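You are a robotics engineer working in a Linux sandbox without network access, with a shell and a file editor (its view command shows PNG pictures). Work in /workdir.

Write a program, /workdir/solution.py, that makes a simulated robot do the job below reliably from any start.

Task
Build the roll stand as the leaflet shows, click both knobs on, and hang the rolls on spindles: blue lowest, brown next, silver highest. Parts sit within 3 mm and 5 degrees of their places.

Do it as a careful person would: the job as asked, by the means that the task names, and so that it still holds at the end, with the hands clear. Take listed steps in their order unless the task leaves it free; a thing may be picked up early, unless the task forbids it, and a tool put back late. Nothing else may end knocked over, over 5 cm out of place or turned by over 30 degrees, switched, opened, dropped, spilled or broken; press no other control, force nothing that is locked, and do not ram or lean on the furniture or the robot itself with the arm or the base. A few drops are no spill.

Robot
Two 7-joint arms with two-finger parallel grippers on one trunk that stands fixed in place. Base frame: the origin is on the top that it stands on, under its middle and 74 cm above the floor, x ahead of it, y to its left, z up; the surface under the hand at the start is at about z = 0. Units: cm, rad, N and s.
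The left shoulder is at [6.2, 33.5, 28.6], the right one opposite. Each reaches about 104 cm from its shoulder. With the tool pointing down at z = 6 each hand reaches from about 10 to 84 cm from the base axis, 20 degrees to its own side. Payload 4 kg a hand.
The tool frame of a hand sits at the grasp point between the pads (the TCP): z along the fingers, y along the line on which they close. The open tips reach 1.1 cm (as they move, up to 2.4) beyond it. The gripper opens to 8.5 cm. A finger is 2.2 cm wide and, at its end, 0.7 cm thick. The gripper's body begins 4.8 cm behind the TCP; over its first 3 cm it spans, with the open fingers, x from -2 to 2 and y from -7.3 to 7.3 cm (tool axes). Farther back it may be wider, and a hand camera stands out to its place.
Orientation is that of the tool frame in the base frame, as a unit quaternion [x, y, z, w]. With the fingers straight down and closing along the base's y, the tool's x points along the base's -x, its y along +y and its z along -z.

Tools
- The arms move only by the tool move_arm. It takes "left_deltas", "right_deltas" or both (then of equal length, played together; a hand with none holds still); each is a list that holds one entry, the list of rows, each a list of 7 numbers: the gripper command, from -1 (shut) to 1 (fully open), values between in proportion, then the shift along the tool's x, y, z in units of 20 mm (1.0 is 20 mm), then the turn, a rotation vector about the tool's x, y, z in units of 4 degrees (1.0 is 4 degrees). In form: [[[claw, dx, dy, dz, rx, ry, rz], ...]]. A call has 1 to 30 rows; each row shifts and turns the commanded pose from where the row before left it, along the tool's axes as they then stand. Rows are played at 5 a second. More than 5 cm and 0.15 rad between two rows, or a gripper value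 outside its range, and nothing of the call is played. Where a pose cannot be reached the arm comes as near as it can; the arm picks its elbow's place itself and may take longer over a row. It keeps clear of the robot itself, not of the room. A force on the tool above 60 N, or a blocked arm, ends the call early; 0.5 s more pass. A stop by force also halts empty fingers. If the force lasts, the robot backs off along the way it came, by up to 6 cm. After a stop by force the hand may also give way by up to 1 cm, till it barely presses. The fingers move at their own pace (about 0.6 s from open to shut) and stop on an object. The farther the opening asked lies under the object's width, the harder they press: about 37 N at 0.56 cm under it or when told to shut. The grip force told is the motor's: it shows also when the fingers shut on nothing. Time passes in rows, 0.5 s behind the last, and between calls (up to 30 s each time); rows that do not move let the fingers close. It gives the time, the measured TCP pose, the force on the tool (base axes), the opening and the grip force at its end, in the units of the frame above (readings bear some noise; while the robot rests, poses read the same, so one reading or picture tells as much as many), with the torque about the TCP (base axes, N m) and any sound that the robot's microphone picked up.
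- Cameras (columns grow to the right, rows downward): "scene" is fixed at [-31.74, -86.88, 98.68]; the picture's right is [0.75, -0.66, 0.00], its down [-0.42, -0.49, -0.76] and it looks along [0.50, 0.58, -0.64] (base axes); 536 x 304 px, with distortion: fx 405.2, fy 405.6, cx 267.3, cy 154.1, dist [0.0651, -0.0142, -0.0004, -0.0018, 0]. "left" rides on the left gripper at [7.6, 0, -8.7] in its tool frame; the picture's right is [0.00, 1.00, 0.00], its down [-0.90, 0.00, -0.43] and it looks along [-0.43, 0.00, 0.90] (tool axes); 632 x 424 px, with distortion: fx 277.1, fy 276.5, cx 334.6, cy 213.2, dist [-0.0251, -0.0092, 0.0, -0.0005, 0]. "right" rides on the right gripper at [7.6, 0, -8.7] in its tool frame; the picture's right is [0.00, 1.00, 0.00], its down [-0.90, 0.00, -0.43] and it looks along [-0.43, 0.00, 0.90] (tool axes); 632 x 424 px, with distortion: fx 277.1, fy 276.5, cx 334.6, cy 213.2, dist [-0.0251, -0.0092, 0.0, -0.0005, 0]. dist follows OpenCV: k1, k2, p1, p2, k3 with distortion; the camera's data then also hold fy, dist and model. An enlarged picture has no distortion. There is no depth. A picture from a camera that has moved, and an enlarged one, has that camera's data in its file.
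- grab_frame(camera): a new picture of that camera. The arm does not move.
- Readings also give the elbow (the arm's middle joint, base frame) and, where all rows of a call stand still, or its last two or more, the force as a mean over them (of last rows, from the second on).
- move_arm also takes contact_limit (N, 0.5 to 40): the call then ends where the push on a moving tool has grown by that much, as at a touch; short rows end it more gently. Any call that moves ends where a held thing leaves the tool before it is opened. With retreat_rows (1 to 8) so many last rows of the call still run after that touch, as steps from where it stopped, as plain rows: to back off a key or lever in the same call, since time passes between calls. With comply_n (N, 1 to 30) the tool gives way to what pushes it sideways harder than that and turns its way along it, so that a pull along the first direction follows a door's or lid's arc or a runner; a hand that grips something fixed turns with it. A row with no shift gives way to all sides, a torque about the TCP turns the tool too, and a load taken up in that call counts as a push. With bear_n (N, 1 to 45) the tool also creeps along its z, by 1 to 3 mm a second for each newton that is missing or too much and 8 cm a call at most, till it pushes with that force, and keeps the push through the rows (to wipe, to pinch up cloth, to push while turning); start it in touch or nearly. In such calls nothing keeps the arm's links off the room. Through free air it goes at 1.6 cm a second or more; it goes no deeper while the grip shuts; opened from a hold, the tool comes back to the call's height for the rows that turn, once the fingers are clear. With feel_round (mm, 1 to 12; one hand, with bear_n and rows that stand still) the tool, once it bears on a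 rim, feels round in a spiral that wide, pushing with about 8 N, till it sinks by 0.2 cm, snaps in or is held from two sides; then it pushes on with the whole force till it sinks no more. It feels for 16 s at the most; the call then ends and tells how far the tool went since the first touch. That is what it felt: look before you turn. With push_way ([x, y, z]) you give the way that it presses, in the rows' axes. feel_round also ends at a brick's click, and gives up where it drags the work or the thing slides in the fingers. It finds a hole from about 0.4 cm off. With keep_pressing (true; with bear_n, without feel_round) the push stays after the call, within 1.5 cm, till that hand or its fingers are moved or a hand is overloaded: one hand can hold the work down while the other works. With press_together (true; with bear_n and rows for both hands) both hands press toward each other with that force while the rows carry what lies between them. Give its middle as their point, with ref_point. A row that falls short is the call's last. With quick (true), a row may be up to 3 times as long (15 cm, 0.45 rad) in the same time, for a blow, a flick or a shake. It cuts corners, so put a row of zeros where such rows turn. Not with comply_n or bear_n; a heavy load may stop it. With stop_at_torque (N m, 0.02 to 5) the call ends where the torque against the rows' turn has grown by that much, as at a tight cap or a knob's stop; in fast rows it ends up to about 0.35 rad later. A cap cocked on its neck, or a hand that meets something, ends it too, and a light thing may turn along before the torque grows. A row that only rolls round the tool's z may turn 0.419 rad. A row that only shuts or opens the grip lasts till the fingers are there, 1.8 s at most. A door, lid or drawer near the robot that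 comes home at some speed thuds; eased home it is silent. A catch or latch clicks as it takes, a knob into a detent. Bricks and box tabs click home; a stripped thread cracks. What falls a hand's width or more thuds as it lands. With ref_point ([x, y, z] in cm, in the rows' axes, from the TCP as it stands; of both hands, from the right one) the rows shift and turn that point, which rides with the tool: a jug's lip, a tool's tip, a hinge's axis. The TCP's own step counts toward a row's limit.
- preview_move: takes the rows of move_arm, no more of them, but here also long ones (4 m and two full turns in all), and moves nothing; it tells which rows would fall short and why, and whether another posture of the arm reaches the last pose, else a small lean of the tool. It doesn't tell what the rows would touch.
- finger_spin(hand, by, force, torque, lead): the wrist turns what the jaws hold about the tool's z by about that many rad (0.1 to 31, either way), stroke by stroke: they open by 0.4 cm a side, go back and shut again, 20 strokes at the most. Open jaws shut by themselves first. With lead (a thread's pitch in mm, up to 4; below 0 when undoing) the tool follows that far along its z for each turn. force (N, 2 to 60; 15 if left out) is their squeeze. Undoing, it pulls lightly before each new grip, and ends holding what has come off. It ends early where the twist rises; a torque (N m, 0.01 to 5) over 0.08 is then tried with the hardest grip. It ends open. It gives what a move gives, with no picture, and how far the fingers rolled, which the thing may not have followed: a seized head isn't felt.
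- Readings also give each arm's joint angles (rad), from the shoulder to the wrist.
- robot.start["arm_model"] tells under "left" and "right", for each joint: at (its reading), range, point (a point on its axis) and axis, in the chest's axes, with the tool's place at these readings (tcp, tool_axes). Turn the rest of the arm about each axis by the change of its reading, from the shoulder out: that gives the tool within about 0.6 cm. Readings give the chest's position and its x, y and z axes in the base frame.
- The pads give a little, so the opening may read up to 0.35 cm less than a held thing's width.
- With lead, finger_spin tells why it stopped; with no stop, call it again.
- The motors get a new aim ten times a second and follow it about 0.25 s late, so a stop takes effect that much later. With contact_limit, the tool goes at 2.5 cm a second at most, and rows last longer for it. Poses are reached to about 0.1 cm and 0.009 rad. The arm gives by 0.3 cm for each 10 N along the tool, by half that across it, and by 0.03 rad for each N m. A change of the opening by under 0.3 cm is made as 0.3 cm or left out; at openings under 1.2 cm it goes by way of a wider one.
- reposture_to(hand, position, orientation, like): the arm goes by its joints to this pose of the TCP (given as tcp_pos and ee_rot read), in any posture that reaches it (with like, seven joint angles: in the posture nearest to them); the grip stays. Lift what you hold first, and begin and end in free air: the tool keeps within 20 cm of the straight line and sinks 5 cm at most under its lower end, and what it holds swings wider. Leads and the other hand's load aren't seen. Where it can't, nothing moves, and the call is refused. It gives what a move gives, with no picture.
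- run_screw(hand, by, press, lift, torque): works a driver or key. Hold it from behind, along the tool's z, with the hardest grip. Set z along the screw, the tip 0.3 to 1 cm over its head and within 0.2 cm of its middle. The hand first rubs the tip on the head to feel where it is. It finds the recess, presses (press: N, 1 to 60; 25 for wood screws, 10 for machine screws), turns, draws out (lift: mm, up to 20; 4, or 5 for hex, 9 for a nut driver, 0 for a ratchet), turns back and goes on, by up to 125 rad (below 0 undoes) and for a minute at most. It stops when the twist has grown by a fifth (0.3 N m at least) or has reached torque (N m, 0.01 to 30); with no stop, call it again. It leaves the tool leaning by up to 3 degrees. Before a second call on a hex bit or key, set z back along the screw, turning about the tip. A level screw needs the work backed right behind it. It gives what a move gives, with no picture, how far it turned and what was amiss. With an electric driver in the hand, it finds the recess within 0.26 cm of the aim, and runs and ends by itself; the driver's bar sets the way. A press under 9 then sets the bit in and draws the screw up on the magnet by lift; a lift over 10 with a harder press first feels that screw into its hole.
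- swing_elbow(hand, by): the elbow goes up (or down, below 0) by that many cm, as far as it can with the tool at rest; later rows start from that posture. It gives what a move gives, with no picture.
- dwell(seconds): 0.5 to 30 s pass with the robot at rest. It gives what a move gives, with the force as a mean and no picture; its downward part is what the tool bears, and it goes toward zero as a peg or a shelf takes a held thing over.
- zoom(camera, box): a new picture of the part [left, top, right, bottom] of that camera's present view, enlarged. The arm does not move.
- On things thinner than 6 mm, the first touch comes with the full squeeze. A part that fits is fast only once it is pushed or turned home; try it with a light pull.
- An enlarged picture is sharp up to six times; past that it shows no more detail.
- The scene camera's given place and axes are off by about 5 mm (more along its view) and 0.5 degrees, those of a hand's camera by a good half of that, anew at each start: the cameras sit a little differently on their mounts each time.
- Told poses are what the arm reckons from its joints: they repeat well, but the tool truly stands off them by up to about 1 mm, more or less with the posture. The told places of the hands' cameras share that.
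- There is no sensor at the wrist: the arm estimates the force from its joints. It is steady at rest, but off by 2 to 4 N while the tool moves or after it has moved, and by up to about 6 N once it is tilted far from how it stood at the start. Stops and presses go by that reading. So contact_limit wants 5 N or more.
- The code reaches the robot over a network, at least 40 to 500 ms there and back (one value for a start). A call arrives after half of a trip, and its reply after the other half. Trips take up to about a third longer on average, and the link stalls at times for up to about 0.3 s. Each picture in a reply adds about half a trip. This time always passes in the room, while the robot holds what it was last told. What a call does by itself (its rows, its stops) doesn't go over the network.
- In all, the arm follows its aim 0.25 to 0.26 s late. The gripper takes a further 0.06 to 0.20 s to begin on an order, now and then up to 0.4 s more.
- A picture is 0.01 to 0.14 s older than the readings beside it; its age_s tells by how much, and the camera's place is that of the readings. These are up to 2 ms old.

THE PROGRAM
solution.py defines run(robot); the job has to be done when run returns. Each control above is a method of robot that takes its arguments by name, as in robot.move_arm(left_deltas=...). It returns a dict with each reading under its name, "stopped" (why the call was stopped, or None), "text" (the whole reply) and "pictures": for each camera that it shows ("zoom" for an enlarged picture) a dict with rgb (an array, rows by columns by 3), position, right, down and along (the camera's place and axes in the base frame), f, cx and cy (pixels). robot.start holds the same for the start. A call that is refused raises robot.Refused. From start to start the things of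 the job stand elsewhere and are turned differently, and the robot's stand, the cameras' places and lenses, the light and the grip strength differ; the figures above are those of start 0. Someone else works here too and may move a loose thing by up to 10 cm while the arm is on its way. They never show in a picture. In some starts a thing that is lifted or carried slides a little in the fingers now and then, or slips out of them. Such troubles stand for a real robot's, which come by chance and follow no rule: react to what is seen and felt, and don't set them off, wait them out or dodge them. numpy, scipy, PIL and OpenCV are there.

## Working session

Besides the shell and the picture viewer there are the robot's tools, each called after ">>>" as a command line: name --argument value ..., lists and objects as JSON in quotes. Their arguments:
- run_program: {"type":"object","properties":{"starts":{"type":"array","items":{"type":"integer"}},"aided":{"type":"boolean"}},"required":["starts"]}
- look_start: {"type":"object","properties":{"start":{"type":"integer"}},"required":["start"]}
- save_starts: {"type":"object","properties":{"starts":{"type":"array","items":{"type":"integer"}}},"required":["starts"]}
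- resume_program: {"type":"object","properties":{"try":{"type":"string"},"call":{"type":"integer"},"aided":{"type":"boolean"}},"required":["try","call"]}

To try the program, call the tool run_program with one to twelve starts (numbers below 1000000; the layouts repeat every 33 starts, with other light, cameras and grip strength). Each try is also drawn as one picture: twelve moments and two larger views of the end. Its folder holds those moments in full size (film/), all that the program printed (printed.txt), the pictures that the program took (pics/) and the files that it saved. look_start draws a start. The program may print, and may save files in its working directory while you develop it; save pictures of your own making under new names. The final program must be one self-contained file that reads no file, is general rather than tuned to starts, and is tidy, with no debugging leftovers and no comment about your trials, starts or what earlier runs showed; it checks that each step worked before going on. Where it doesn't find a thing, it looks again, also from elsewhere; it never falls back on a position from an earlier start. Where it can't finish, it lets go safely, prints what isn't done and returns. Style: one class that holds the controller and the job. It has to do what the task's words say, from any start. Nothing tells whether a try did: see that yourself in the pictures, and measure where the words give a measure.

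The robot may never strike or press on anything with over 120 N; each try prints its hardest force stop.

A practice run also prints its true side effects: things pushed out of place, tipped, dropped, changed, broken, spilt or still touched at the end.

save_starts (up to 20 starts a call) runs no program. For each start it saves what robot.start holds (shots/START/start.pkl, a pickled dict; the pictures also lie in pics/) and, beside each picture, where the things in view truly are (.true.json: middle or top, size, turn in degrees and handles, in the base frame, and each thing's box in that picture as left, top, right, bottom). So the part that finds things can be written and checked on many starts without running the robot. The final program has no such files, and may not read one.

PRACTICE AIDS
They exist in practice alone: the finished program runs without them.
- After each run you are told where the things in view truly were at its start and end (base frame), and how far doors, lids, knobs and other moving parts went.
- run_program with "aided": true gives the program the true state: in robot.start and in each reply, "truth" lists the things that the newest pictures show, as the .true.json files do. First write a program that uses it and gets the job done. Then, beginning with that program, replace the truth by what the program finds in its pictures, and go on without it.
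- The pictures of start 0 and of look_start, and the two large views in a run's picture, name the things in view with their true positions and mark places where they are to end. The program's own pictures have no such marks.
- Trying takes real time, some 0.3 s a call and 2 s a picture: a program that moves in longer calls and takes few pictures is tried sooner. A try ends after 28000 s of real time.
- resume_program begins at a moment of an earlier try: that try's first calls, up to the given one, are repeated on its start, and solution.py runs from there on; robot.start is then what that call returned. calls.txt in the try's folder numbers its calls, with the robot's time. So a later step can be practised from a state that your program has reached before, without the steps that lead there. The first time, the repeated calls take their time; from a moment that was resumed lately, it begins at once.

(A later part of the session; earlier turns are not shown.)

```bash
cd /workdir; wc -l dev/p*.py; cat dev/p6_job.py
```

```text
   687 dev/p1_shapes.py
   437 dev/p2_arm.py
   283 dev/p3_vision.py
   163 dev/p4_survey.py
   379 dev/p5_handle.py
   450 dev/p6_job.py
  2399 total

    # ------------------------------------------------------------ building the stand

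    def stand(self):
        """The base, flat on the bench, with all that is in its place, as one body."""
        base, built = self.parts["base"], [part for part in self.parts.values() if part.place is not None]
        base.pose = levelled(base.pose)
        for part in built:
            part.pose = base.pose @ part.place
        return self.body([base] + built, (0.25, 0.25, 0.15, 0.15, 0.15, 0.6))

    def spare(self, kind):
        """The parts of a kind that are not in their places yet."""
        return [part for part in self.parts.values() if part.kind == kind and part.place is None]

    def goals(self, kind, place):
        """The poses in which to let go of a part for this place; a roll may sink the last bit by itself."""
        lifts = (0.3, 1.0, 1.7, 2.2, 2.5) if kind in SEATS else (0.0,)
        return [pose for lift in lifts for pose in twins(kind, shift(z=lift) @ self.parts["base"].pose @ place)]

    def take(self, parts, goals, hands=HANDS):
        """One of the parts, held for the goals by one of these hands: the one in hand already, a strayed one, or the easiest."""
        parts = list(filter(self.holder, parts)) or [part for part in parts if part.strayed] or parts
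        part = parts[0]
        if not self.holder(part):
            plan = self.best_plan(parts, goals, hands)
            for hand in HANDS:
                if plan is None and self.holds[hand]:
                    self.set_down(hand)
                    raise Trouble(f"the {hand} hand is needed for the {part.kind}")
            if (plan := plan or self.best_plan(parts, [], HANDS, makeshifts)) is None:
                self.drag_clear(part)
                raise Trouble(f"no hand could take the {part.name} where it lay")
            self.pick(plan)
            part = plan.part
        for last_chance in (False, False, True):
            hand = self.holder(part)
            if part.kind == "knob" or hand in hands and self.suits(hand, part, goals, self.present_hold(part)):
                return part
            if not last_chance:
                self.hand_over(part, goals)
        raise Trouble(f"neither hand gets a good hold on the {part.name}")

    @staticmethod
    def present_hold(part):
        return Record(**{**vars(part.hold), "pose": inverse(part.grip)})

    def best_plan(self, parts, goals, hands=HANDS, ways=holds):
        plans = [self.plan(part, goals, [hand for hand in hands if not self.holds[hand]], ways) for part in parts]
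        return min(filter(None, plans), key=lambda plan: plan.cost, default=None)

    def face_stand(self):
        """The base is alike both ways round; chooses the way in which the arms can best do the rest."""
        base, parts, ways = self.parts["base"], self.parts, []
        for pose in (base.pose, base.pose @ turn(Z, 180)):
            self.parts = {name: Record(**vars(part)) for name, part in parts.items()}
            self.parts["base"].pose, costs = pose, []
            for kind, places in PLACES.items():
                for part, place in zip(self.spare(kind), places):
                    plan = self.plan(part, self.goals(kind, place))
                    costs.append(plan.cost if plan else 8.0 if kind in ("panel", "knob") else 20.0)
                    part.pose = pose @ place
            ways.append((costs, pose))
        print("facing", *[np.round(costs, 1) for costs, _ in ways])  # DEV
        self.parts, (costs, base.pose) = parts, min(ways, key=lambda way: sum(way[0]))
        if costs[0] > costs[1]:
            self.steps[:2] = self.steps[1::-1]

    def aim(self, hand, part, place, offset):
        """Brings the part to this offset from its place on the stand; gives the tool's pose for the place itself."""
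        base = self.parts["base"]
        for least in (0.17, 0.1, 0.1):
            last = base.pose
            views = self.sight(hand, bodies=[self.stand()])
            scores, seen = np.transpose([self.match(each, views) for each in self.stand().parts])
            print("  stand %.2f" % (scores @ seen / (seen.sum() + 1e-6)))  # DEV
            if scores @ seen < least * (seen.sum() - 8) and not self.stand_checked:
                base.pose = last
                raise Trouble("the stand is not where it was")
            above = base.pose @ shift(*offset) @ place @ inverse(part.grip)
            off = gap(self.tool[hand], above)
            self.home_in(hand, above)
            if norm(off[:3]) < 0.3 and norm(off[3:]) < 1.0:
                break
        return base.pose @ place @ inverse(part.grip)

    def press(self, hand, force, **options):
        """Bears straight down with this force for a moment."""
        self.play(hand, [self.tool[hand]] * 3, bear_n=force, push_way=(-self.tool[hand][2, :3]).tolist(), **options)

    def misfit(self, part, place):
        """How far, at most, any point of the part lies from where it belongs."""
        goal = self.parts["base"].pose @ place
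        points = part.shape.points if part.shape.solids[0].span else np.outer(part.shape.points[:, 0], X)
        return norm(moved(part.pose, points) - moved(goal, points)).max()

    def overview(self, hand):
        """A view of the whole stand, from its front if the arm can get there."""
        base = self.parts["base"].pose
        return self.glance(hand, moved(base, 8 * Z), 28, 25, heading(base[:3, 1]) + np.array([0, 30, -30, 60, -60, 90, -90]))

    def amiss(self, parts, places, views):
        """Those of the parts that the views do not show in their places."""
        bodies = [self.stand()]
        for part, place in zip(parts, places):
            part.pose = self.parts["base"].pose @ place
            bodies.append(self.body([part], HUNG if part.kind in SEATS else SEATED))
        for body in bodies:
            self.snap(body, views)
        self.fit(bodies, views)
        for part, place in zip(parts, places):  # DEV
            print("  confirm", part.name, round(self.match(part, views)[0], 2), round(self.misfit(part, place), 2), gap(place, inverse(self.parts["base"].pose) @ part.pose))  # DEV
        return [part for part, place in zip(parts, places)
                if self.match(part, views)[0] < 0.5 * SURE[part.kind] or self.misfit(part, place) > (0.9 if part.kind in SEATS else 0.6)]

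    def confirm(self, hand, parts, places, views):
        """Checks that the parts which were let go sit in their places, in doubt also from further off; gives their offsets."""
        if self.amiss(parts, places, views) and self.amiss(parts, places, self.overview(hand) or views):
            for part in parts:
                part.lost, part.place = True, None
            raise Trouble(f"the {parts[0].name} does not sit in its place")
        offsets = np.array([(inverse(self.parts["base"].pose) @ part.pose - place)[:3, 3] for part, place in zip(parts, places)])
        for part, place in zip(parts, places):
            part.place, part.strayed = place, False
        self.stand()
        return offsets

    def bring(self, part, goals):
        """Takes the held part to just above the easiest of these poses; gives that in the stand's axes, and the tool's pose for it."""
        hand = self.holder(part)
        goal = easiest(self.deliveries(hand, part, goals, self.present_hold(part), self.joints[hand]))[1]
        if goal is None:
            self.set_down(hand)
            raise Trouble(f"the {part.name} cannot be put in as it was held")
        stops = self.delivery(part.kind, goal @ inverse(part.grip))
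        self.go(hand, stops)
        return self.come_in(part, goal, stops)

    def come_in(self, part, goal, stops):
        """Goes on from the first of these stops to the last one before the goal; gives the same as bring."""
        hand, place = self.holder(part), inverse(self.parts["base"].pose) @ goal
        self.move(hand, *stops[1:-3], step=2.5)
        return place, self.aim(hand, part, place, ENTRIES[part.kind][-1])

    def supply(self, kind, goals):
        """The parts to choose from.  If none can go straight there, a knob is moved first, and a panel comes from the other slot."""
        parts = self.spare(kind)
        if kind == "knob":
            self.stand_up_knobs()
        if kind not in ("knob", "panel") or any(map(self.holder, parts)) or self.best_plan(parts, goals):
            return parts
        if kind == "knob":
            self.relay(parts[0], goals)
        elif not any(part.strayed for part in parts):
            return [self.parts["panel 1"], self.parts["panel 2"]]
        return parts

    def fit_on(self, kind, place):
        """Puts a part of the stand in its place."""
        part = self.take(self.supply(kind, self.goals(kind, place)), self.goals(kind, place))
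        hand = self.holder(part)
        place, target = self.bring(part, self.goals(kind, place))
        if kind == "knob":
            self.click_on(hand, part, target)
        elif kind == "tie":
            self.lay_on(hand, part, place, target)
        else:
            self.slot_in(hand, part, place, target)
        self.confirm(hand, [part], [place], [self.look(hand)])

    def slot_in(self, hand, part, place, target):
        """Lowers the part into its slot or notches, if need be feeling for them, and lets go."""
        self.lower(hand, target, 8)
        print("  lower", round(self.tool[hand][2, 3] - target[2, 3], 2), self.reply[hand + "_force"], bool(self.reply["stopped"]))  # DEV
        for options in ({}, {"feel_round": 3}, {"feel_round": 4}):
            if self.tool[hand][2, 3] > target[2, 3] + 0.5:
                self.press(hand, 12 if options else 6, **options)
                print("  feel", options, gap(target, self.tool[hand]))  # DEV
        self.sight(hand, bodies=[self.stand()])
        print("  misfit", round(self.misfit(part, place), 2))  # DEV
        if self.misfit(part, place) > 0.75:
            raise Trouble(f"the {part.name} does not go in")
        self.release(hand)

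    def lay_on(self, hand, tie, place, target):
        """Lowers the tie bar over both studs and lets go; for the far stud, which is out of sight, it is also tried a little askew."""
        for twist in (0, 0.5, -0.5):
            if twist:
                self.move(hand, shift(z=3) @ self.tool[hand], step=0.7)
                target = self.aim(hand, tie, place @ shift(SLOT_X) @ turn(Z, twist) @ shift(-SLOT_X), ENTRIES["tie"][-1])
            self.lower(hand, target, 8)
            print("  lower", round(self.tool[hand][2, 3] - target[2, 3], 2), self.reply[hand + "_force"], bool(self.reply["stopped"]))  # DEV
            self.sight(hand, bodies=[self.stand()])
            print("  misfit", round(self.misfit(tie, place), 2))  # DEV
            if self.misfit(tie, place) < 1.5:
                return self.release(hand)
        raise Trouble("the tie bar does not go over its studs")

    def detour(self, knob, goals, lying):
        """A plan for setting a knob down on the stand where it can be taken on to its stud: upright, or at first lying."""
        last, base = knob.pose, self.parts["base"].pose
        for spot in KNOB_SPOTS + [(0, STUD_Y, KNOB_LEVELS[3])] * (not lying and not self.spare("tie")):
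            plan = self.plan(knob, [base @ shift(*spot) @ turn(Z, yaw) @ stance for yaw in range(0, 360, 30)
                                    for stance in ([turn(X, 0), turn(X, 180)] if lying else [ON_END])])
            if plan:
                knob.pose = plan.goal
                leads_on = self.detour(knob, goals, False) if lying else self.plan(knob, goals)
                knob.pose = last
                if leads_on:
                    return plan
        return None

    def relay(self, knob, goals):
        """Brings a knob one step nearer to standing upright where a hand can take it to one of the goals."""
        plan = self.detour(knob, goals, False) or self.detour(knob, goals, True)
        if plan is None:
            self.drag_clear(knob)
            raise Trouble(f"no hand could take the {knob.name} where it lay")
        self.pick(plan)
        self.lower(plan.hand, self.bring(knob, twins("knob", plan.goal))[1], 8)
        self.release(plan.hand)
        self.examine(knob)

    def stand_up_knobs(self):
        """Turns the loose knobs upright."""
        goals = [goal for place in PLACES["knob"] for goal in self.goals("knob", place)]
        for knob in self.spare("knob"):
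            if self.holder(knob) and not upright(knob.home):
                self.set_down(self.holder(knob))
            for _ in range(4):
                if not self.holder(knob) and not upright(knob.pose):
                    self.relay(knob, goals)

    def feel_for_stud(self, hand, target):
        """Touches down where the stud is likeliest to be until the bore goes over it; a near miss sinks a little into the bevel."""
        odds, misfits, levels = -0.5 * norm(NEARBY / 0.16) ** 2, 0.0, []
        for _ in range(40):
            trial = shift(*NEARBY[np.argmax(odds - misfits)]) @ target
            self.home_in(hand, shift(z=1.6) @ trial)
            height = self.lower(hand, trial, 6, 0.0)
            print(f"  ({(self.tool[hand] - target)[:2, 3]} {height:.2f})", end="")  # DEV
            if height < 0.6:
                return shift(z=-height) @ self.tool[hand]
            away = norm(NEARBY - (self.tool[hand] - target)[:2, 3])
            odds += np.log(1 - 0.9 * np.exp(-(away / 0.1) ** 4))
            levels.append(height + 0.13 / (1 + (away / 0.19) ** 6))
            misfits = 0.5 * len(levels) * np.var(levels, 0) / 0.06 ** 2
        raise Trouble("the knob does not find its stud")

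    def click_on(self, hand, knob, target):
        """Pushes the knob down its stud until it snaps, if need be with the finger tips on its top."""
        self.heard = ""
        seated = self.feel_for_stud(hand, target)
        self.lower(hand, seated, 30, 1.2)
        print("  push", gap(seated, self.tool[hand])[2], self.reply[hand + "_force"], self.heard)  # DEV
        top = moved(seated @ knob.grip, KNOB_HEIGHT / 2 * X)
        self.release(hand)
        if "snap" not in self.heard:
            away = self.tool[hand]
            pressing = shift(*top - moved(away, tip_depth(0) * Z)) @ away
            self.fingers(hand, 0)
            self.move(hand, shift(z=2) @ pressing)
            self.lower(hand, pressing, 38, 1.3)
            print("  press", gap(pressing, self.tool[hand])[2], self.reply[hand + "_force"], self.heard)  # DEV
            self.play(hand, line([self.tool[hand], shift(z=2) @ pressing, away], 1.5))
            self.fingers(hand, knob.shape.width + RELEASE)
        if "snap" not in self.heard:
            knob.lost = True
            raise Trouble("the knob did not click")

    # ------------------------------------------------------------ hanging the rolls

    def carrying_way(self, roll, place, tool, joints):
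        """Where to let go of the held roll, and poses that lead there from this pose and posture with it kept level; or None."""
        hand, hold, goals = self.holder(roll), self.present_hold(roll), self.goals(roll.kind, place)
        load = moved(roll.grip, np.vstack([SHAPES[kind].points[::12] for kind in ("spindle", roll.kind)]))
        obstacles = self.obstacles(hand, alone=True)
        choices = [choice for side in (1, -1) for choice in
                   self.deliveries(hand, roll, [goal for goal in goals if side * goal[:3, 0] @ goals[0][:3, 0] > 0], hold, joints)]
        for _, goal, _ in sorted(choices, key=lambda choice: choice[0]):
            stops = self.delivery(roll.kind, goal @ hold.pose)
            for way in level_ways(tool @ roll.grip, stops[0] @ roll.grip):
                way = [pose @ hold.pose for pose in way]
                if self.hand_room(way, hold.opening, obstacles, load, 1.0) >= 1.0 and self.passable(hand, joints, way + stops[1:], obstacles):
                    return goal, way + stops[1:]
        return None

    def thread(self, roll, spindle, place):
        """Pushes the spindle through the roll until both ends stand out alike, and leaves it lying there."""
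        hand, other, ways = self.holder(spindle), self.holder(roll), []
        for spin, flip in itertools.product((0, 45, 80), (0, 180)):
            stops = [turn(Z, flip) @ turn(X, -spin) @ shift(*at) @ inverse(spindle.grip) for at in (ASIDE, ALONGSIDE, ASIDE, BEFORE, THROUGH)]
            ways.append(Record(cost=spin / 30, stops=stops + [stops[-1] @ shift(z=-7)], opening=spindle.hold.width + RELEASE))
        self.meet(roll, ways, lambda tool, posture: (self.carrying_way(roll, place, tool, posture) or (None, None))[1])

        def tool_at(*offset):
            axis = roll.pose[:3, 0] * np.sign(roll.pose[:3, 0] @ spindle.pose[:3, 0])
            return frame(axis, spindle.pose[:3, 1], roll.pose[:3, 3]) @ shift(*offset) @ inverse(spindle.grip)

        self.move(hand, tool_at(*ALONGSIDE))
        for _ in range(2):
            self.sight(other, hand)
        self.move(hand, tool_at(*ASIDE), tool_at(*BEFORE))
        self.home_in(hand, tool_at(*BEFORE))
        before = self.match(roll, [self.look(other)])[0]
        if before < 0.6 * SURE[roll.kind]:
            raise Trouble(f"the {roll.name} roll has shifted in the fingers")
        stopped = self.play(hand, line([self.tool[hand], tool_at(*BEGUN)], 0.5), contact_limit=7)
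        after = self.match(roll, [self.look(other)])[0]
        print("  begun", round(before, 2), round(after, 2), stopped)  # DEV
        if stopped or after < 0.8 * before or self.play(hand, line([self.tool[hand], tool_at(*THROUGH)], 1.0), contact_limit=8):
            self.move(hand, tool_at(*BEFORE), step=1.0)
            raise Trouble("the spindle does not go into the roll")
        self.sight(other, hand)
        print("  thread", gap(tool_at(*THROUGH) @ spindle.grip, spindle.pose), self.reply[hand + "_force"])  # DEV
        short = gap(spindle.pose, tool_at(*THROUGH) @ spindle.grip)[0]
        if abs(short) > 0.12:
            self.move(hand, spindle.pose @ shift(0.8 * short) @ inverse(spindle.grip))
        self.release(hand)
        self.holds[other].append(spindle)
        spindle.grip = spindle.taken = roll.taken = roll.grip
        spindle.pose = roll.pose

    def effort(self, hand, roll, place):
        """How hard it is for this hand to take and hang the roll, and for the other to take a spindle."""
        plans = self.best_plan([roll], self.goals(roll.kind, place), [hand]), self.best_plan(self.spare("spindle"), [], [OTHER[hand]])
        return sum(plan.cost if plan else 50.0 for plan in plans)

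    def roll_hand(self, roll, place):
        """The hand that is to hang the roll."""
        for hand in HANDS:
            if self.holds[hand]:
                return hand if self.holds[hand][0] is roll else OTHER[hand]
        return min(HANDS, key=lambda hand: self.effort(hand, roll, place))

    def hang(self, kind, place):
        """Puts a spindle through a roll, and lays it in its notches."""
        roll = self.parts[kind]
        hand = self.roll_hand(roll, place)
        if not self.inside(roll) and any(spindle.strayed for spindle in self.spare("spindle")):
            self.take(self.spare("spindle"), [], [OTHER[hand]])
        self.take([roll], self.goals(kind, place), [hand])
        if not any(abs((inverse(roll.pose) @ spindle.pose)[0, 3]) < 0.3 for spindle in self.inside(roll)):
            self.thread(roll, self.take(self.spare("spindle"), [], [OTHER[hand]]), place)
        spindle, grip = self.holds[hand][1], roll.grip
        if found := self.carrying_way(roll, place, self.tool[hand], self.joints[hand]):
            self.make_way(hand, self.follow(hand, self.joints[hand], line(found[1], 3.0))[::-4])
        goal, target = self.come_in(roll, *found) if found else self.bring(roll, self.goals(kind, place))
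        print("  hang", np.round(angle(target[:3, 2], -Z)), round(goal[2, 3] - place[2, 3], 1), bool(found), self.reply["t"])  # DEV
        if norm(gap(grip, roll.grip)[3:]) > 8:
            raise Trouble(f"the {kind} roll has swung round in the fingers, and its spindle may have slid")
        self.lower(hand, target, 7, 0.0)
        self.sight(hand, bodies=[self.stand()])
        print("  lower", round(self.tool[hand][2, 3] - target[2, 3], 2), self.reply[hand + "_force"], bool(self.reply["stopped"]), round(self.misfit(roll, goal), 2))  # DEV
        if self.misfit(roll, goal) > 0.9:
            raise Trouble(f"the {kind} roll's spindle does not go into its notches")
        self.release(hand)
        place = frame(goal[:3, 0], goal[:3, 1], place[:3, 3])
        self.centre(hand, [roll, spindle], [place, shift(z=SAG) @ place])

    def centre(self, hand, parts, places):
        """Checks a roll and its spindle on the stand, and slides them along the notches while they are off the middle."""
        for last_look in (False, False, True):
            off = self.confirm(hand, parts, places, [self.look(hand)] + self.overview(hand))[:, 0]
            if last_look or abs(off).max() < 0.15 or abs(off.mean()) < 0.09 or not (plan := self.plan(parts[1], [])):
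                return
            hand = plan.hand
            self.seize(plan)
            back = -1.15 * off.mean() * self.parts["base"].pose[:3, 0]
            self.play(hand, line([self.tool[hand], shift(*back) @ self.tool[hand]], 0.1), contact_limit=8)
            self.release(hand)

    def look_over(self):
        """Checks that the later steps have left each roll and its spindle where they hung."""
        spindles = [part for part in self.parts.values() if part.kind == "spindle"]
        for roll in map(self.parts.get, SEATS):
            hand = min(HANDS, key=lambda side: norm(self.tool[side][:3, 3] - roll.pose[:3, 3]))
            spindle = min(spindles, key=lambda part: norm(part.pose[:3, 3] - roll.pose[:3, 3]))
            if roll.place is not None:
                self.centre(hand, [roll, spindle], [roll.place, shift(z=SAG) @ roll.place])

    # ------------------------------------------------------------ the job

    def remaining(self):
        """The steps that are not done yet, in the leaflet's order."""
        filled = [part.place[:3, 3] for part in self.parts.values() if part.place is not None]
        return [(kind, place) for kind, place in self.steps if not any(norm(at - place[:3, 3]) < 0.1 for at in filled)]

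    def recover(self, afresh):
        """Takes the hands out of the work, and finds out where things are now; to start afresh it sets down what they hold."""
        for hand in HANDS:
            self.withdraw(hand)
        for hand in HANDS:
            if self.holds[hand] and not self.holds[OTHER[hand]]:
                self.show(hand)
        self.find_stand()
        self.find_lost()
        for hand in HANDS:
            if afresh and (load := self.holds[hand]):
                self.set_down(hand)
                for part in load:
                    part.lost = True
        self.find_lost()

    def find_lost(self):
        for part in sorted(self.parts.values(), key=lambda part: part.kind == "spindle"):
            if part.lost:
                self.find_again(part)

    def persist(self, step, *arguments, tries=12, recovery=True):
        """Does one step, and after a trouble tries it again; tells whether it worked."""
        self.stand_checked = False
        for attempt in range(tries):
            try:
                if attempt and recovery:
                    self.recover(afresh=attempt % 3 == 0)
                step(*arguments)
                return True
            except (Trouble, self.robot.Refused) as trouble:
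                print(f"Trouble: {trouble}.")
        return False

    def leave(self):
        """Sets down what the hands still hold, and takes them clear."""
        for hand in HANDS:
            try:
                self.withdraw(hand)
                if self.holds[hand]:
                    self.set_down(hand)
            except (Trouble, self.robot.Refused) as trouble:
                print(f"Trouble: {trouble}.")

    def work(self):
        try:
            if not self.persist(self.survey, tries=2, recovery=False):
                raise Trouble("not all parts could be found")
            self.persist(self.stand_up_knobs)
            self.face_stand()
            for _ in range(len(self.steps) + 4):
                for kind, place in self.remaining()[:1]:
                    if not self.persist(self.hang if kind in SEATS else self.fit_on, kind, place):
                        raise Trouble(f"the {kind} could not be put in its place")
                    if not self.remaining():
                        self.persist(self.look_over, tries=4)
            if self.remaining():
                raise Trouble("parts have to be taken out again as fast as they are put in")
            print("The stand is built and the three rolls hang on it.")
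        except Trouble as trouble:
            print(f"Giving up: {trouble}. Not in place: {', '.join(kind for kind, _ in self.remaining())}.")
        self.leave()
```

```bash
cd /workdir; ls runs/031_start409/pics | head -8; cat runs/031_start409/pics/$(ls runs/031_start409/pics | grep json | sed -n 10p); python3 - <<'E'
L=[l.split() for l in open('runs/031_start409/calls.txt')]
g=[l for l in L if l[3] in('grab_frame','zoom')]
for i,l in enumerate(g):
    if 940<float(l[1])<1260: print(i+1,l)
E
ls runs/031_start409/
```

```text
000_left.json
000_left.png
000_right.json
000_right.png
000_scene.json
000_scene.png
002_left.json
002_left.png
{"position": [36.17, 6.22, 35.87], "right": [0.1731, -0.9849, -0.0014], "down": [-0.9814, -0.1726, 0.084], "along": [-0.083, -0.0131, -0.9964], "f": 277.1, "cx": 334.6, "cy": 213.2, "fy": 276.5, "dist": [-0.0251, -0.0092, 0.0, -0.0005, 0], "model": "radial", "age_s": 0.018}104 ['385', '943.8', 's', 'grab_frame']
105 ['391', '953.9', 's', 'grab_frame']
106 ['396', '966.7', 's', 'grab_frame']
107 ['397', '967.3', 's', 'grab_frame']
108 ['398', '968.0', 's', 'grab_frame']
109 ['399', '968.6', 's', 'grab_frame']
110 ['402', '973.7', 's', 'grab_frame']
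111 ['404', '976.5', 's', 'grab_frame']
112 ['406', '987.3', 's', 'grab_frame']
113 ['407', '987.9', 's', 'grab_frame']
114 ['414', '1006.0', 's', 'grab_frame']
115 ['418', '1010.4', 's', 'grab_frame']
116 ['421', '1016.1', 's', 'grab_frame']
117 ['425', '1021.5', 's', 'grab_frame']
118 ['428', '1028.6', 's', 'grab_frame']
119 ['431', '1035.5', 's', 'grab_frame']
120 ['439', '1047.8', 's', 'grab_frame']
121 ['441', '1052.5', 's', 'grab_frame']
122 ['444', '1086.5', 's', 'grab_frame']
123 ['451', '1098.2', 's', 'grab_frame']
124 ['455', '1106.7', 's', 'grab_frame']
125 ['461', '1116.9', 's', 'grab_frame']
126 ['467', '1135.5', 's', 'grab_frame']
127 ['468', '1136.2', 's', 'grab_frame']
128 ['469', '1139.4', 's', 'grab_frame']
129 ['470', '1140.0', 's', 'grab_frame']
130 ['473', '1148.2', 's', 'grab_frame']
131 ['475', '1151.1', 's', 'grab_frame']
132 ['477', '1161.8', 's', 'grab_frame']
133 ['478', '1162.4', 's', 'grab_frame']
134 ['486', '1182.9', 's', 'grab_frame']
135 ['490', '1194.1', 's', 'grab_frame']
136 ['491', '1194.7', 's', 'grab_frame']
137 ['493', '1201.8', 's', 'grab_frame']
138 ['494', '1202.4', 's', 'grab_frame']
139 ['497', '1214.0', 's', 'grab_frame']
140 ['499', '1218.7', 's', 'grab_frame']
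141 ['501', '1223.0', 's', 'grab_frame']
142 ['503', '1227.6', 's', 'grab_frame']
143 ['505', '1237.3', 's', 'grab_frame']
144 ['507', '1241.9', 's', 'grab_frame']
145 ['509', '1256.0', 's', 'grab_frame']
calls.txt
film
film.png
pics
printed.txt
solution.py
```

```bash
cd /workdir; cat dev/p5_handle.py
```

```text
    # ------------------------------------------------------------ choosing holds

    @staticmethod
    def approach(tool):
        """The stops for taking something with the tool at this pose."""
        return [tool @ shift(z=-7), tool, shift(z=7) @ tool]

    def delivery(self, kind, tool):
        """The stops for putting a part on the stand with the tool at this pose."""
        axes = self.parts["base"].pose[:3, :3]
        return [shift(*axes @ offset) @ tool for offset in ENTRIES[kind]] + [tool, tool @ shift(z=-7)]

    def choices(self, hand, part, poses, hold, stops_for, joints, limit=30.0):
        """Ever easier ones of the part's poses for this hold: their cost, the pose and the posture."""
        obstacles, least = self.obstacles(hand, [part], alone=True), -0.2 if part.kind in SEATS else 0.02
        tools = [pose @ hold.pose for pose in poses]
        now = self.forward(hand, joints)[0]
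        costs = [angle(tool[:3, 2], -Z) / 30 + norm(gap(now, tool)[3:]) / 400 + 0.6 * (pose[2, 3] - poses[0][2, 3])
                 + sum(2.0 for failed in self.shunned if norm(gap(failed, tool) / [1, 1, 1, 10, 10, 10]) < 2) for pose, tool in zip(poses, tools)]
        for k in np.argsort(costs):
            if costs[k] >= limit:
                break
            stops = stops_for(tools[k])
            room = self.hand_room([tools[k]] + line([tools[k], tools[k] @ shift(z=-7)], 1.0), hold.opening, obstacles, enough=least)
            if room >= least:
                room = min(room, self.hand_room(line(stops, 1.2), hold.width, obstacles, enough=least))
            cost = costs[k] + 4 * max(0.45 - room, 0)
            if room >= least and cost < limit and (posture := self.posture_for(hand, stops, obstacles)) is not None:
                cost += 0.1 * np.abs(posture - joints).max() + max(abs(posture[6]) - 2.6, 0) + 4 * max(1.1 - posture[3], 0)
                yield cost, poses[k], posture
                limit = min(limit, cost)

    def deliveries(self, hand, part, goals, hold, joints, limit=30.0):
        """The choices for letting go of the part at one of the goals."""
        return self.choices(hand, part, goals, new_hold(0, hold.pose, hold.width, RELEASE), partial(self.delivery, part.kind), joints, limit)

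    def plan(self, part, goals, hands=HANDS, ways=holds):
        """The best hand and hold for taking the part, and if there are goals for bringing it to one of them; or None."""
        best, least = None, 30.0
        for hand in sorted(hands, key=lambda side: norm(self.arms[side].points[0, :3] - part.pose[:3, 3])):
            for hold in ways(part.kind):
                if hold.cost >= least:
                    break
                taking, pose, posture = easiest(self.choices(hand, part, twins(part.kind, part.pose), hold, self.approach,
                                                             self.joints[hand], least - hold.cost))
                setting, goal = 0.0, None
                if goals and pose is not None:
                    setting, goal, _ = easiest(self.deliveries(hand, part, goals, hold, posture, least - hold.cost - taking))
                if hold.cost + taking + setting < least:
                    least = hold.cost + taking + setting
                    best = Record(cost=least, part=part, hand=hand, hold=hold, pose=pose, goal=goal)
            least -= 0.5
        return best

    # ------------------------------------------------------------ taking and letting go

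    def clasp(self, hand, part, width):
        """Closes the fingers on the part, on a roll by stages and only so far that it holds; tells whether it does."""
        if part.kind not in SEATS:
            self.fingers(hand, 0)
            return abs(self.width[hand] + 0.05 - width) < 0.25
        for under in (0.33, 0.43, 0.53, 0.63):
            self.fingers(hand, width + 0.3)
            self.fingers(hand, width - under)
            print(f"  ({under:.2f} {self.width[hand]} {self.reply[hand + '_grasp_force']})", end="")  # DEV
            if self.reply[hand + "_grasp_force"] > GENTLE:
                return self.width[hand] < width + 0.25
        return False

    def seize(self, plan):
        """Goes to a part that lies somewhere, and takes hold of it."""
        hand, part = plan.hand, plan.part
        part.pose = plan.pose
        print(part.kind, hand, round(plan.cost, 2), self.reply["t"])  # DEV
        self.fingers(hand, plan.hold.opening)
        self.go(hand, self.approach(part.pose @ plan.hold.pose), [part])
        self.close_in(hand, part, plan.hold)
        part.home = part.pose

    def close_in(self, hand, part, hold):
        """Looks at the part from close by, and closes the fingers on it; a spindle that lies in it comes along."""
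        view, giver = self.look(hand), self.holder(part)
        body = self.body([part], (0.3, 0.3, 0.15, 0.5, 0.5, 1.0))
        self.snap(body, [view])
        self.fit([body], [view])
        if part.kind == "knob" and abs(rise := min(KNOB_LEVELS - part.pose[2, 3], key=abs)) < 0.5:
            eye = view.pose[:3, 3] - part.pose[:3, 3]
            part.pose = shift(*eye * rise / eye[2]) @ part.pose
        score = self.match(part, [view])[0]
        untouched = part.hold is None and not (giver or part.strayed or part.kind == "knob")
        print(" pick", part.name, hand, body.went, round(score, 2))  # DEV
        part.lost, part.place = not giver, None
        if score < 0.6 * SURE[part.kind] or untouched and score < 0.97 * self.match_further(part, view):
            raise Trouble(f"the {part.name} is not where it was")
        back, grasp, _ = self.approach(part.pose @ hold.pose)
        self.shunned.append(grasp)
        self.move(hand, back, grasp @ shift(z=-5))
        if self.play(hand, line([self.tool[hand], grasp], 0.5), contact_limit=10):
            raise Trouble(f"the {hand} hand met something on its way to the {part.name}")
        if not self.clasp(hand, part, hold.width):
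            raise Trouble(f"the {hand} hand has no proper hold on the {part.name} ({self.width[hand]})")
        self.shunned.pop()
        off = gap(np.eye(4), inverse(self.tool[hand]) @ grasp) * [1, 0, 1, 0, 1, 0]
        part.hold, part.lost, self.holds[hand] = hold, False, [part] + self.inside(part)
        for each in self.holds[hand]:
            each.grip = each.taken = motion(off) @ inverse(part.pose @ hold.pose) @ each.pose
        if giver:
            del self.holds[giver][-len(self.holds[hand]):]

    def match_further(self, part, view):
        """The best match of the part elsewhere along its own length, where its sides would look the same."""
        last = part.pose
        score = self.best_guess(part, [view], [(last @ shift(side * x), SHIFTED) for x in np.arange(2, 10, 1.5) for side in (1, -1)])
        part.pose = last
        return score

    def inside(self, roll):
        """The spindle that lies in this roll, in a list that is empty if there is none."""
        places = [(part, inverse(roll.pose) @ part.pose) for part in self.spare("spindle") if not part.lost]
        return [part for part, at in places if roll.kind in SEATS and norm(at[1:3, 3]) < CORE and abs(at[0, 3]) < 18 and abs(at[0, 0]) > 0.98]

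    def way_out(self, hand):
        """The shift that takes the hand with its load out of the work: straight up, unless there is much more room aslant."""
        obstacles, load = self.obstacles(hand), self.load_points(hand)

        def merit(way):
            rooms = [self.hand_room([shift(*far * way) @ self.tool[hand]], self.width[hand], obstacles, load) for far in (1.5, 3, 4.3, 5.6, 7)]
            return min(*rooms, 0.2) + 0.12 * min(rooms[-1], 3.5) + 0.25 * way[2] ** 8

        return 7 * max([Z] + [unit(Z + lean * turn(Z, yaw)[:3, 0]) for lean in (0.3, 1.0, 2.5) for yaw in range(0, 360, 30)], key=merit)

    def pick(self, plan):
        self.seize(plan)
        way = self.way_out(plan.hand) if plan.part.strayed else 7 * Z
        for share, step in ((0.3, 0.7), (0.7, 2.0)):
            self.move(plan.hand, shift(*share * way) @ self.tool[plan.hand], step=step)
        views = self.sight(plan.hand)
        if self.inside(plan.part):
            self.show(plan.hand)
        if plan.part.kind == "knob" and self.wrong_way_round(plan.part, views):
            self.set_down(plan.hand)
            plan.part.pose = plan.part.pose @ turn(Z, 180)
            raise Trouble(f"the {plan.part.name} was the other way round")

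    def load_body(self, hand, views):
        """What the hand holds, as a body that lies on its edges.

        Where it does not show it is sought further off, and so is any panel, whose steps look much alike.
        """
        parts, pads, found = self.holds[hand], self.tool[hand] @ shift(z=1.2), []
        thorough = parts[0].kind == "panel" or len(views) > sum(map(bool, self.holds.values()))
        for slide in SLIDES:
            for part in parts:
                part.pose = pads @ slide @ shift(z=-1.2) @ part.taken
            body = self.body(parts, IN_HAND, pads)
            self.snap(body, views)
            self.fit([body], views)
            found.append((self.match(parts[0], views)[0] * (1.0 if not found else 0.92 if thorough else 0.75), body))
            if found[0][0] > 0.6 * SURE[parts[0].kind] and not thorough:
                break
        body = max(found, key=lambda item: item[0])[1]
        self.nudge(body, np.zeros(6))
        body.slid = bool(body is not found[0][1] or norm(body.went / body.spread) > 3)
        return body

    def sight(self, *hands, bodies=()):
        """Measures how the loads sit in these hands, and in the same pictures where the other bodies are."""
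        views = [self.look(hand) for hand in hands]
        loads = {hand: self.load_body(hand, views) for hand in hands if self.holds[hand]}
        for body in bodies:
            self.snap(body, views)
        self.fit([*loads.values(), *bodies], views)
        for hand, load in loads.items():
            for part in load.parts:
                part.grip = inverse(self.tool[hand]) @ part.pose
                if load.slid or len(hands) > 1:
                    part.taken = part.grip
        print("  hand", *[f"{b.went[[0, 1, 2, 4, 5]]} {self.match(b.parts[0], views)[0]:.2f}" + " SLID" * getattr(b, "slid", 0) * 1 for b in [*loads.values(), *bodies]])  # DEV
        return views

    def show(self, hand):
        """Holds the load up with its flank to the other hand's camera, which sees best how far it has slid, and what lies in a roll."""
        side, part = 1 if hand == "left" else -1, self.holds[hand][0]
        if self.visit(hand, [shift(34, side * y, 30) @ turn(Z, yaw) @ self.hanging(hand) for y in (16, 24) for yaw in (0, 180)]):
            spot = self.tool[hand][:3, 3] - 3 * Z
            for yaws in ((0, 25, -25), (45, -45)):
                if self.visit(OTHER[hand], [viewpoint(spot, 36, 90 * side + yaw, lean) for lean in (60, 45) for yaw in yaws], alone=False):
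                    views = self.sight(hand, OTHER[hand])
                    if part.kind not in SEATS or self.look_inside(hand, views):
                        return

    def look_inside(self, hand, views):
        """Looks for a spindle that was in the hand's roll, or that is missing, in that roll; tells whether it is accounted for."""
        roll, *spindles = self.holds[hand]
        for spindle in spindles or [part for part in self.spare("spindle") if part.lost][:1]:
            last, spindle.lost = spindle.pose, True
            score = self.best_guess(spindle, views, in_roll(roll))
            print("  inside", round(score, 2), moved(inverse(roll.pose), spindle.pose[:3, 3]))  # DEV
            if score < 0.6 * SURE["spindle"]:
                self.holds[hand], spindle.pose, spindle.grip = [roll], last, None
                return False
            self.fit([self.body([spindle], IN_ROLL)], views)
            spindle.grip = spindle.taken = inverse(self.tool[hand]) @ spindle.pose
            self.holds[hand], spindle.lost = [roll, spindle], False
        return True

    def release(self, hand):
        self.back_off(hand, self.unload(hand)[0].hold.width)

    def back_off(self, hand, width):
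        """Opens the fingers from this width, and draws the hand back."""
        self.fingers(hand, width + RELEASE)
        away = self.tool[hand] @ shift(z=-7)
        self.play(hand, line([self.tool[hand], away @ shift(z=4.5)], 1.0))
        self.move(hand, away)

    def holder(self, part):
        return next((hand for hand in HANDS if any(part is held for held in self.holds[hand])), None)

    def lower(self, hand, target, force, beyond=0.4):
        """Goes down until the load meets something; gives how far above the target that is."""
        self.play(hand, line([self.tool[hand], shift(z=-beyond) @ target], 0.25), contact_limit=force)
        return self.tool[hand][2, 3] - target[2, 3]

    def free_places(self, hand, obstacles):
        """Tool poses for setting the load down where there is room: a knob on the base, the way it stood, and all else on the bench."""
        part, load = self.holds[hand][0], self.load_points(hand)
        if part.kind == "knob":
            spots, tool = moved(self.parts["base"].pose, np.array(KNOB_SPOTS)), shift(*-part.home[:3, 3]) @ part.home @ inverse(part.grip)
        else:
            tool = self.hanging(hand)
            spots = [(x, y, -moved(tool, load)[:, 2].min()) for y in (0, 12, -12, 24, -24, 36, -36) for x in (16, 50, 24)]
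        tools = (shift(*spot) @ turn(Z, yaw) @ tool for spot in spots for yaw in (-90, 90, 180, 0, 45, -45, 135, -135))
        return (tool for tool in tools if self.hand_room([shift(z=2) @ tool], self.width[hand], obstacles, load) > 1.5)

    def set_down(self, hand):
        """Puts the hand's load back where it was taken from, or in a free place if that will not do or it had strayed there."""
        part, obstacles = self.holds[hand][0], self.obstacles(hand, alone=True)
        home = [part.home @ inverse(part.grip)]
        for tool in itertools.chain([] if part.strayed else home, self.free_places(hand, obstacles), home):
            stops = self.approach(tool)[::-1]
            if self.hand_room(stops, self.width[hand], obstacles) > -0.4 and self.posture_for(hand, stops, obstacles) is not None:
                self.go(hand, stops)
                part.lost = self.lower(hand, tool, 8) > 0.6 or part.strayed
                return self.release(hand)
        raise Trouble(f"there is no place to set down the {part.name}")

    def drags(self, part, obstacles):
        """Stops by which shut finger tips on the part's top can draw it to where there is more room, the best first."""
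        balls = np.pad(moved(part.pose, part.shape.points), ((0, 0), (0, 1)))
        tops, rises = moved(part.pose, part.shape.skin[:, 0]), part.shape.skin[:, 1] @ part.pose[2, :3]
        tops = np.random.default_rng(len(self.shunned)).choice(tops[rises > rises.max() - 0.1], 6)
        middle, found = moved(part.pose, part.shape.middle), []
        for way in [(4 + part.shape.radius / 3) * turn(Z, yaw)[:3, 0] for yaw in range(0, 360, 30)]:
            rooms = [self.room(balls + np.r_[far * way + rise * Z, 0], obstacles) for far, rise in ((0.3, 0.4), (0.6, 0.4), (1, 0.4), (1, 1.5), (1, 5))]
            cost = norm(middle + way - self.parts["base"].pose[:3, 3]) / 15 - 4 * min(*rooms[:3], 0.2) - rooms[3] - rooms[4]
            for top, yaw, pitch, roll in itertools.product(tops, range(0, 360, 30), (0, 20, -20, 40, -40), (0, 20, -20, 40, -40)):
                found.append((cost + np.hypot(pitch, roll) / 40 + norm(np.cross(top - middle, unit(way))) / 8, top, yaw, pitch, roll, way))
        for _, top, yaw, pitch, roll, way in heapq.nsmallest(5000, found, key=lambda item: item[0]):
            tool = shift(*top) @ turn(Z, yaw) @ turn(X, roll) @ turn(Y, pitch) @ DOWN
            tool = tool @ shift(*np.sign(tool[2, :3].round(2)) * [1.1, 0.7, tip_depth(0)])
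            stops = [tool @ shift(z=-7), tool, shift(*way) @ tool, shift(*way) @ tool @ shift(z=-7)]
            if self.hand_room(line(stops, 1.5), 0, obstacles, enough=0.1) > 0.1:
                yield stops

    def drag_clear(self, part):
        """Draws a part that no hand can take a little way out of its corner."""
        obstacles = self.obstacles(HANDS[0], [part], alone=True)
        for stops, hand in ((stops, hand) for stops in self.drags(part, obstacles) for hand in HANDS if not self.holds[hand]):
            if self.posture_for(hand, stops, obstacles) is not None:
                print("  drag", hand, stops[1][:3, 3], stops[2][:3, 3], round(angle(stops[1][:3, 2], -Z)))  # DEV
                self.fingers(hand, 0)
                self.go(hand, stops, [part])
                for each in [part] + self.inside(part):
                    each.lost = True
                self.move(hand, stops[1] @ shift(z=-1.5))
                self.lower(hand, stops[1], 5, 0.8)
                way = line([self.tool[hand], stops[2] @ inverse(stops[1]) @ self.tool[hand]], 0.5)
                self.play(hand, way, bear_n=6, push_way=(-self.tool[hand][2, :3]).tolist())
                return self.move(hand, self.tool[hand] @ shift(z=-7))

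    def withdraw(self, hand):
        """Takes a hand that is close to something out of the work, and opens it if it is empty."""
        if self.hand_room([self.tool[hand]], self.width[hand], self.obstacles(hand), self.load_points(hand)) < 3 or self.tool[hand][2, 3] < 12:
            if not self.holds[hand]:
                self.fingers(hand, self.width[hand] + RELEASE)
            away = shift(z=7) @ self.tool[hand] if self.holds[hand] else self.tool[hand] @ shift(z=-7)
            self.play(hand, line([self.tool[hand], away], 0.5), contact_limit=25)
        if not self.holds[hand] and self.hand_room([self.tool[hand]], OPEN, self.obstacles(hand)) > 1:
            self.fingers(hand, OPEN)

    # ------------------------------------------------------------ both hands together

    def hands_clear(self, part, way):
        """Whether the other hand can go this way, given in the held part's axes, past the hand that holds it."""
        hand, back = self.holder(part), inverse(part.grip)
        own = [carried(back @ shift(z=z), hand_balls(round(self.width[hand] + RELEASE, 1))) for z in (0, -7)]
        own += [np.pad(moved(back @ roll.grip, roll.shape.points), ((0, 0), (0, 1))) for roll in self.holds[hand][:-1] if roll is not part]
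        return all(apart(np.vstack(own), carried(stop, hand_balls(round(way.opening, 1)))) > 0.4 for stop in line(way.stops, 3.5)[::-1])

    def meetings(self, part, ways):
        """Poses for the held part high between the arms, each with one of the ways, those first that suit both arms best."""
        side, found = 1 if self.holder(part) == "left" else -1, []
        for way, spin, yaw in itertools.product(ways, range(0, 360, 15), range(10, 360, 20)):
            pose = turn(Z, yaw) @ turn(X, spin)
            tools = pose @ inverse(part.grip), pose @ way.stops[-2]
            wrists = [moved(tool, -18 * Z) for tool in tools]
            cost = way.cost + sum(angle(tool[:3, 2], -Z) ** 2 for tool in tools) / 900 + angle(wrists[0] - wrists[1], side * Y) / 30
            found += [(cost + more, (x, side * y, z), pose, way) for x, y, z, more in MEETING_SPOTS]
        return [(shift(*spot) @ pose, way) for _, spot, pose, way in heapq.nsmallest(400, found, key=lambda item: item[0])]

    def meet(self, part, ways, onward):
        """Takes the held part up between the arms, and the other hand to the start of one of these ways to it; gives that way.

        From the holding hand's pose and posture, onward gives the stops by which it goes on afterwards, or None if it cannot.
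        """
        hand = self.holder(part)
        other, obstacles = OTHER[hand], {each: self.obstacles(each, alone=True) for each in HANDS}
        for pose, way in self.meetings(part, list(itertools.islice(filter(partial(self.hands_clear, part), ways), 6))):
            tool, stops = pose @ inverse(part.grip), [pose @ stop for stop in way.stops]
            room = min(self.hand_room(poses, self.width[each], obstacles[each], self.load_points(each))
                       for each, poses in ((hand, [tool]), (other, stops)))
            joints = self.posture_for(other, stops, obstacles[other]) if room > 2 else None
            for posture in self.postures(hand, tool)[:3] if joints is not None else []:
                near = np.vstack([self.arm_balls(other, each) for each in self.follow(other, joints, line(stops, 3.0))[::-4]])
                if apart(near, self.arm_balls(hand, posture)) > 3 and (further := onward(tool, posture)) is not None:
                    print("  meet", pose[:3, 3], *[round(angle(each[:3, 2], -Z)) for each in (tool, stops[0])], round(heading(pose[:3, 0])))  # DEV
                    self.make_way(hand, [posture])
                    self.travel(hand, posture, further, alone=True)
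                    self.travel(other, joints, stops[1:], alone=True)
                    return way
        raise Trouble(f"the hands cannot meet at the {part.name}")

    def takeovers(self, part, goals):
        """The ways in which the other hand can take hold of the held part, those first that are good for the goals."""
        taker, later = OTHER[self.holder(part)], []
        for hold in makeshifts(part.kind):
            ways = []
            for twin in twins(part.kind, part.pose)[::3 if part.kind in SEATS or part.kind == "spindle" else 1]:
                grasp = inverse(part.pose) @ twin @ hold.pose
                stops = [grasp @ shift(z=-13), grasp @ shift(z=-7), grasp]
                if self.holds[OTHER[taker]][0] is not part:
                    stops.append(shift(np.sign(grasp[0, 3]) * 26) @ grasp)
                ways.append(Record(cost=hold.cost, stops=stops, opening=hold.opening, hold=hold, twin=inverse(part.pose) @ twin))
            ways = [way for way in ways if self.hands_clear(part, way)]
            if ways and self.suits(taker, part, goals, hold):
                yield from ways
            else:
                later += [Record(**{**vars(way), "cost": way.cost + 8}) for way in ways]
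        yield from later

    def suits(self, hand, part, goals, hold):
        """Whether this is a proper hold, and one with which the hand can bring the part to one of the goals."""
        return hold.proper and (not goals or any(self.deliveries(hand, part, goals, hold, self.joints[hand])))

    def hand_over(self, part, goals):
        """The other hand takes over the held part in the air; a spindle it draws out of its roll."""
        giver, width = self.holder(part), part.hold and part.hold.width
        taker, obstacles = OTHER[giver], self.obstacles(giver, alone=True)

        def onward(tool, posture):
            stops = [tool, tool @ shift(z=-7)]
            return stops if self.passable(giver, posture, stops, obstacles) else None

        way = self.meet(part, self.takeovers(part, goals), onward)
        self.fingers(taker, way.opening)
        part.grip, part.taken, part.pose = part.grip @ way.twin, part.taken @ way.twin, part.pose @ way.twin
        self.move(taker, part.pose @ way.hold.pose @ shift(z=-7))
        self.close_in(taker, part, way.hold)
        if self.holds[giver]:
            outward = part.pose[:3, 0] * np.sign(way.hold.pose[0, 3])
            if self.play(taker, line([self.tool[taker], shift(*26 * outward) @ self.tool[taker]], 1.0), contact_limit=10):
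                self.release(taker)
                part.lost = True
                raise Trouble("the spindle does not come out of the roll")
        else:
            self.back_off(giver, width)
        self.sight(taker)
```

```bash
cd /workdir; ls runs/031_start409/pics | grep png | tr '\n' ' '; cat mont.py
```

```text
000_left.png 000_right.png 000_scene.png 002_left.png 005_right.png 009_right.png 013_right.png 016_right.png 019_left.png 024_left.png 026_left.png 029_left.png 031_left.png 034_left.png 037_left.png 039_left.png 042_left.png 045_right.png 047_right.png 050_right.png 054_right.png 059_left.png 066_left.png 070_left.png 075_left.png 080_left.png 085_left.png 090_left.png 1001_left.png 1003_left.png 1006_left.png 1008_left.png 100_left.png 1010_left.png 1012_left.png 1014_left.png 1016_left.png 1020_right.png 1021_left.png 1023_left.png 1025_left.png 102_left.png 1030_left.png 1036_left.png 1044_right.png 1045_left.png 1049_right.png 1050_left.png 1053_left.png 1055_left.png 1057_left.png 1059_left.png 105_left.png 1061_left.png 1063_left.png 1065_left.png 1067_left.png 1069_left.png 1071_left.png 1074_right.png 1077_right.png 1079_left.png 107_left.png 1081_right.png 110_left.png 112_left.png 117_left.png 128_left.png 130_left.png 133_left.png 135_left.png 138_left.png 140_left.png 146_left.png 152_left.png 158_right.png 166_right.png 171_right.png 174_right.png 177_right.png 181_right.png 186_right.png 192_right.png 195_right.png 200_right.png 204_right.png 208_right.png 212_right.png 219_right.png 222_right.png 224_right.png 227_right.png 232_right.png 238_left.png 244_left.png 247_left.png 250_left.png 262_left.png 267_right.png 274_left.png 277_left.png 280_right.png 282_right.png 284_right.png 287_right.png 291_left.png 297_left.png 301_left.png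 303_left.png 319_left.png 323_left.png 332_left.png 336_right.png 343_right.png 349_left.png 350_right.png 351_left.png 352_right.png 355_left.png 357_left.png 360_left.png 361_right.png 367_left.png 369_left.png 373_left.png 375_left.png 379_left.png 381_left.png 385_left.png 396_left.png 402_left.png 404_left.png 406_left.png 409_left.png 411_left.png 413_left.png 416_left.png 428_left.png 432_right.png 438_right.png 443_left.png 444_right.png 445_left.png 446_right.png 449_left.png 451_left.png 454_left.png 455_right.png 462_left.png 466_left.png 469_left.png 473_left.png 476_left.png 479_left.png 488_left.png 490_left.png 493_left.png 501_left.png 505_right.png 511_right.png 517_left.png 518_right.png 519_left.png 520_right.png 523_left.png 525_left.png 528_left.png 529_right.png 537_left.png 541_left.png 542_right.png 544_left.png 545_right.png 548_right.png 550_right.png 553_right.png 555_right.png 557_right.png 559_right.png 561_right.png 563_right.png 565_left.png 568_left.png 570_right.png 575_right.png 577_left.png 579_right.png 582_right.png 584_right.png 586_right.png 589_right.png 592_right.png 598_right.png 605_left.png 606_right.png 607_left.png 608_right.png 611_left.png 613_left.png 615_left.png 616_right.png 623_left.png 628_left.png 632_left.png 638_left.png 639_right.png 641_left.png 642_right.png 645_right.png 647_right.png 653_right.png 659_left.png 660_right.png 662_left.png 663_right.png 666_right.png 668_right.png 671_right.png 673_right.png 675_right.png 677_right.png 679_left.png 683_left.png 685_right.png 689_right.png 691_left.png 693_right.png 695_left.png 698_left.png 710_left.png 712_left.png 714_right.png 716_right.png 718_right.png 720_right.png 724_right.png 730_right.png 738_left.png 740_left.png 742_right.png 744_right.png 746_right.png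 748_right.png 751_right.png 757_right.png 763_left.png 771_left.png 778_left.png 779_right.png 780_left.png 781_right.png 786_left.png 788_left.png 790_left.png 791_right.png 798_left.png 806_left.png 807_right.png 811_left.png 813_right.png 816_right.png 818_right.png 821_right.png 823_right.png 825_right.png 827_right.png 829_right.png 831_right.png 833_left.png 836_left.png 838_right.png 841_right.png 843_left.png 845_right.png 850_right.png 854_left.png 867_right.png 869_right.png 871_right.png 873_right.png 877_left.png 884_left.png 890_right.png 897_right.png 903_right.png 904_left.png 905_right.png 906_left.png 909_right.png 911_right.png 913_right.png 914_left.png 920_right.png 926_right.png 927_left.png 930_left.png 932_left.png 935_right.png 941_right.png 942_left.png 944_left.png 946_left.png 952_left.png 957_left.png 962_right.png 963_left.png 964_right.png 965_left.png 967_right.png 969_right.png 971_right.png 972_left.png 979_right.png 983_right.png 986_right.png 994_right.png 995_left.png 997_right.png 998_left.png import sys,cv2,numpy as np,os
# mont.py out cols scale files...   (env R=1 turns by 180 deg)
out,cols,sc=sys.argv[1],int(sys.argv[2]),float(sys.argv[3])
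ims=[cv2.imread(f) for f in sys.argv[4:]]
if os.environ.get('R'): ims=[cv2.rotate(i,cv2.ROTATE_180) for i in ims]
if os.environ.get('G'): ims=[(255*(i/255.)**float(os.environ['G'])).astype(np.uint8) for i in ims]
ims=[cv2.resize(i,None,fx=sc,fy=sc,interpolation=cv2.INTER_CUBIC if sc>1 else cv2.INTER_AREA) for i in ims]
h=max(i.shape[0] for i in ims);w=max(i.shape[1] for i in ims)
rows=(len(ims)+cols-1)//cols
M=np.zeros((rows*h,cols*w,3),np.uint8)
for k,(i,f) in enumerate(zip(ims,sys.argv[4:])):
    i=i.copy();cv2.putText(i,f.split('/')[-1][:-4],(3,14),0,0.5,(0,255,255),1)
    M[k//cols*h:k//cols*h+i.shape[0],k%cols*w:k%cols*w+i.shape[1]]=i
cv2.imwrite(out,M)
```

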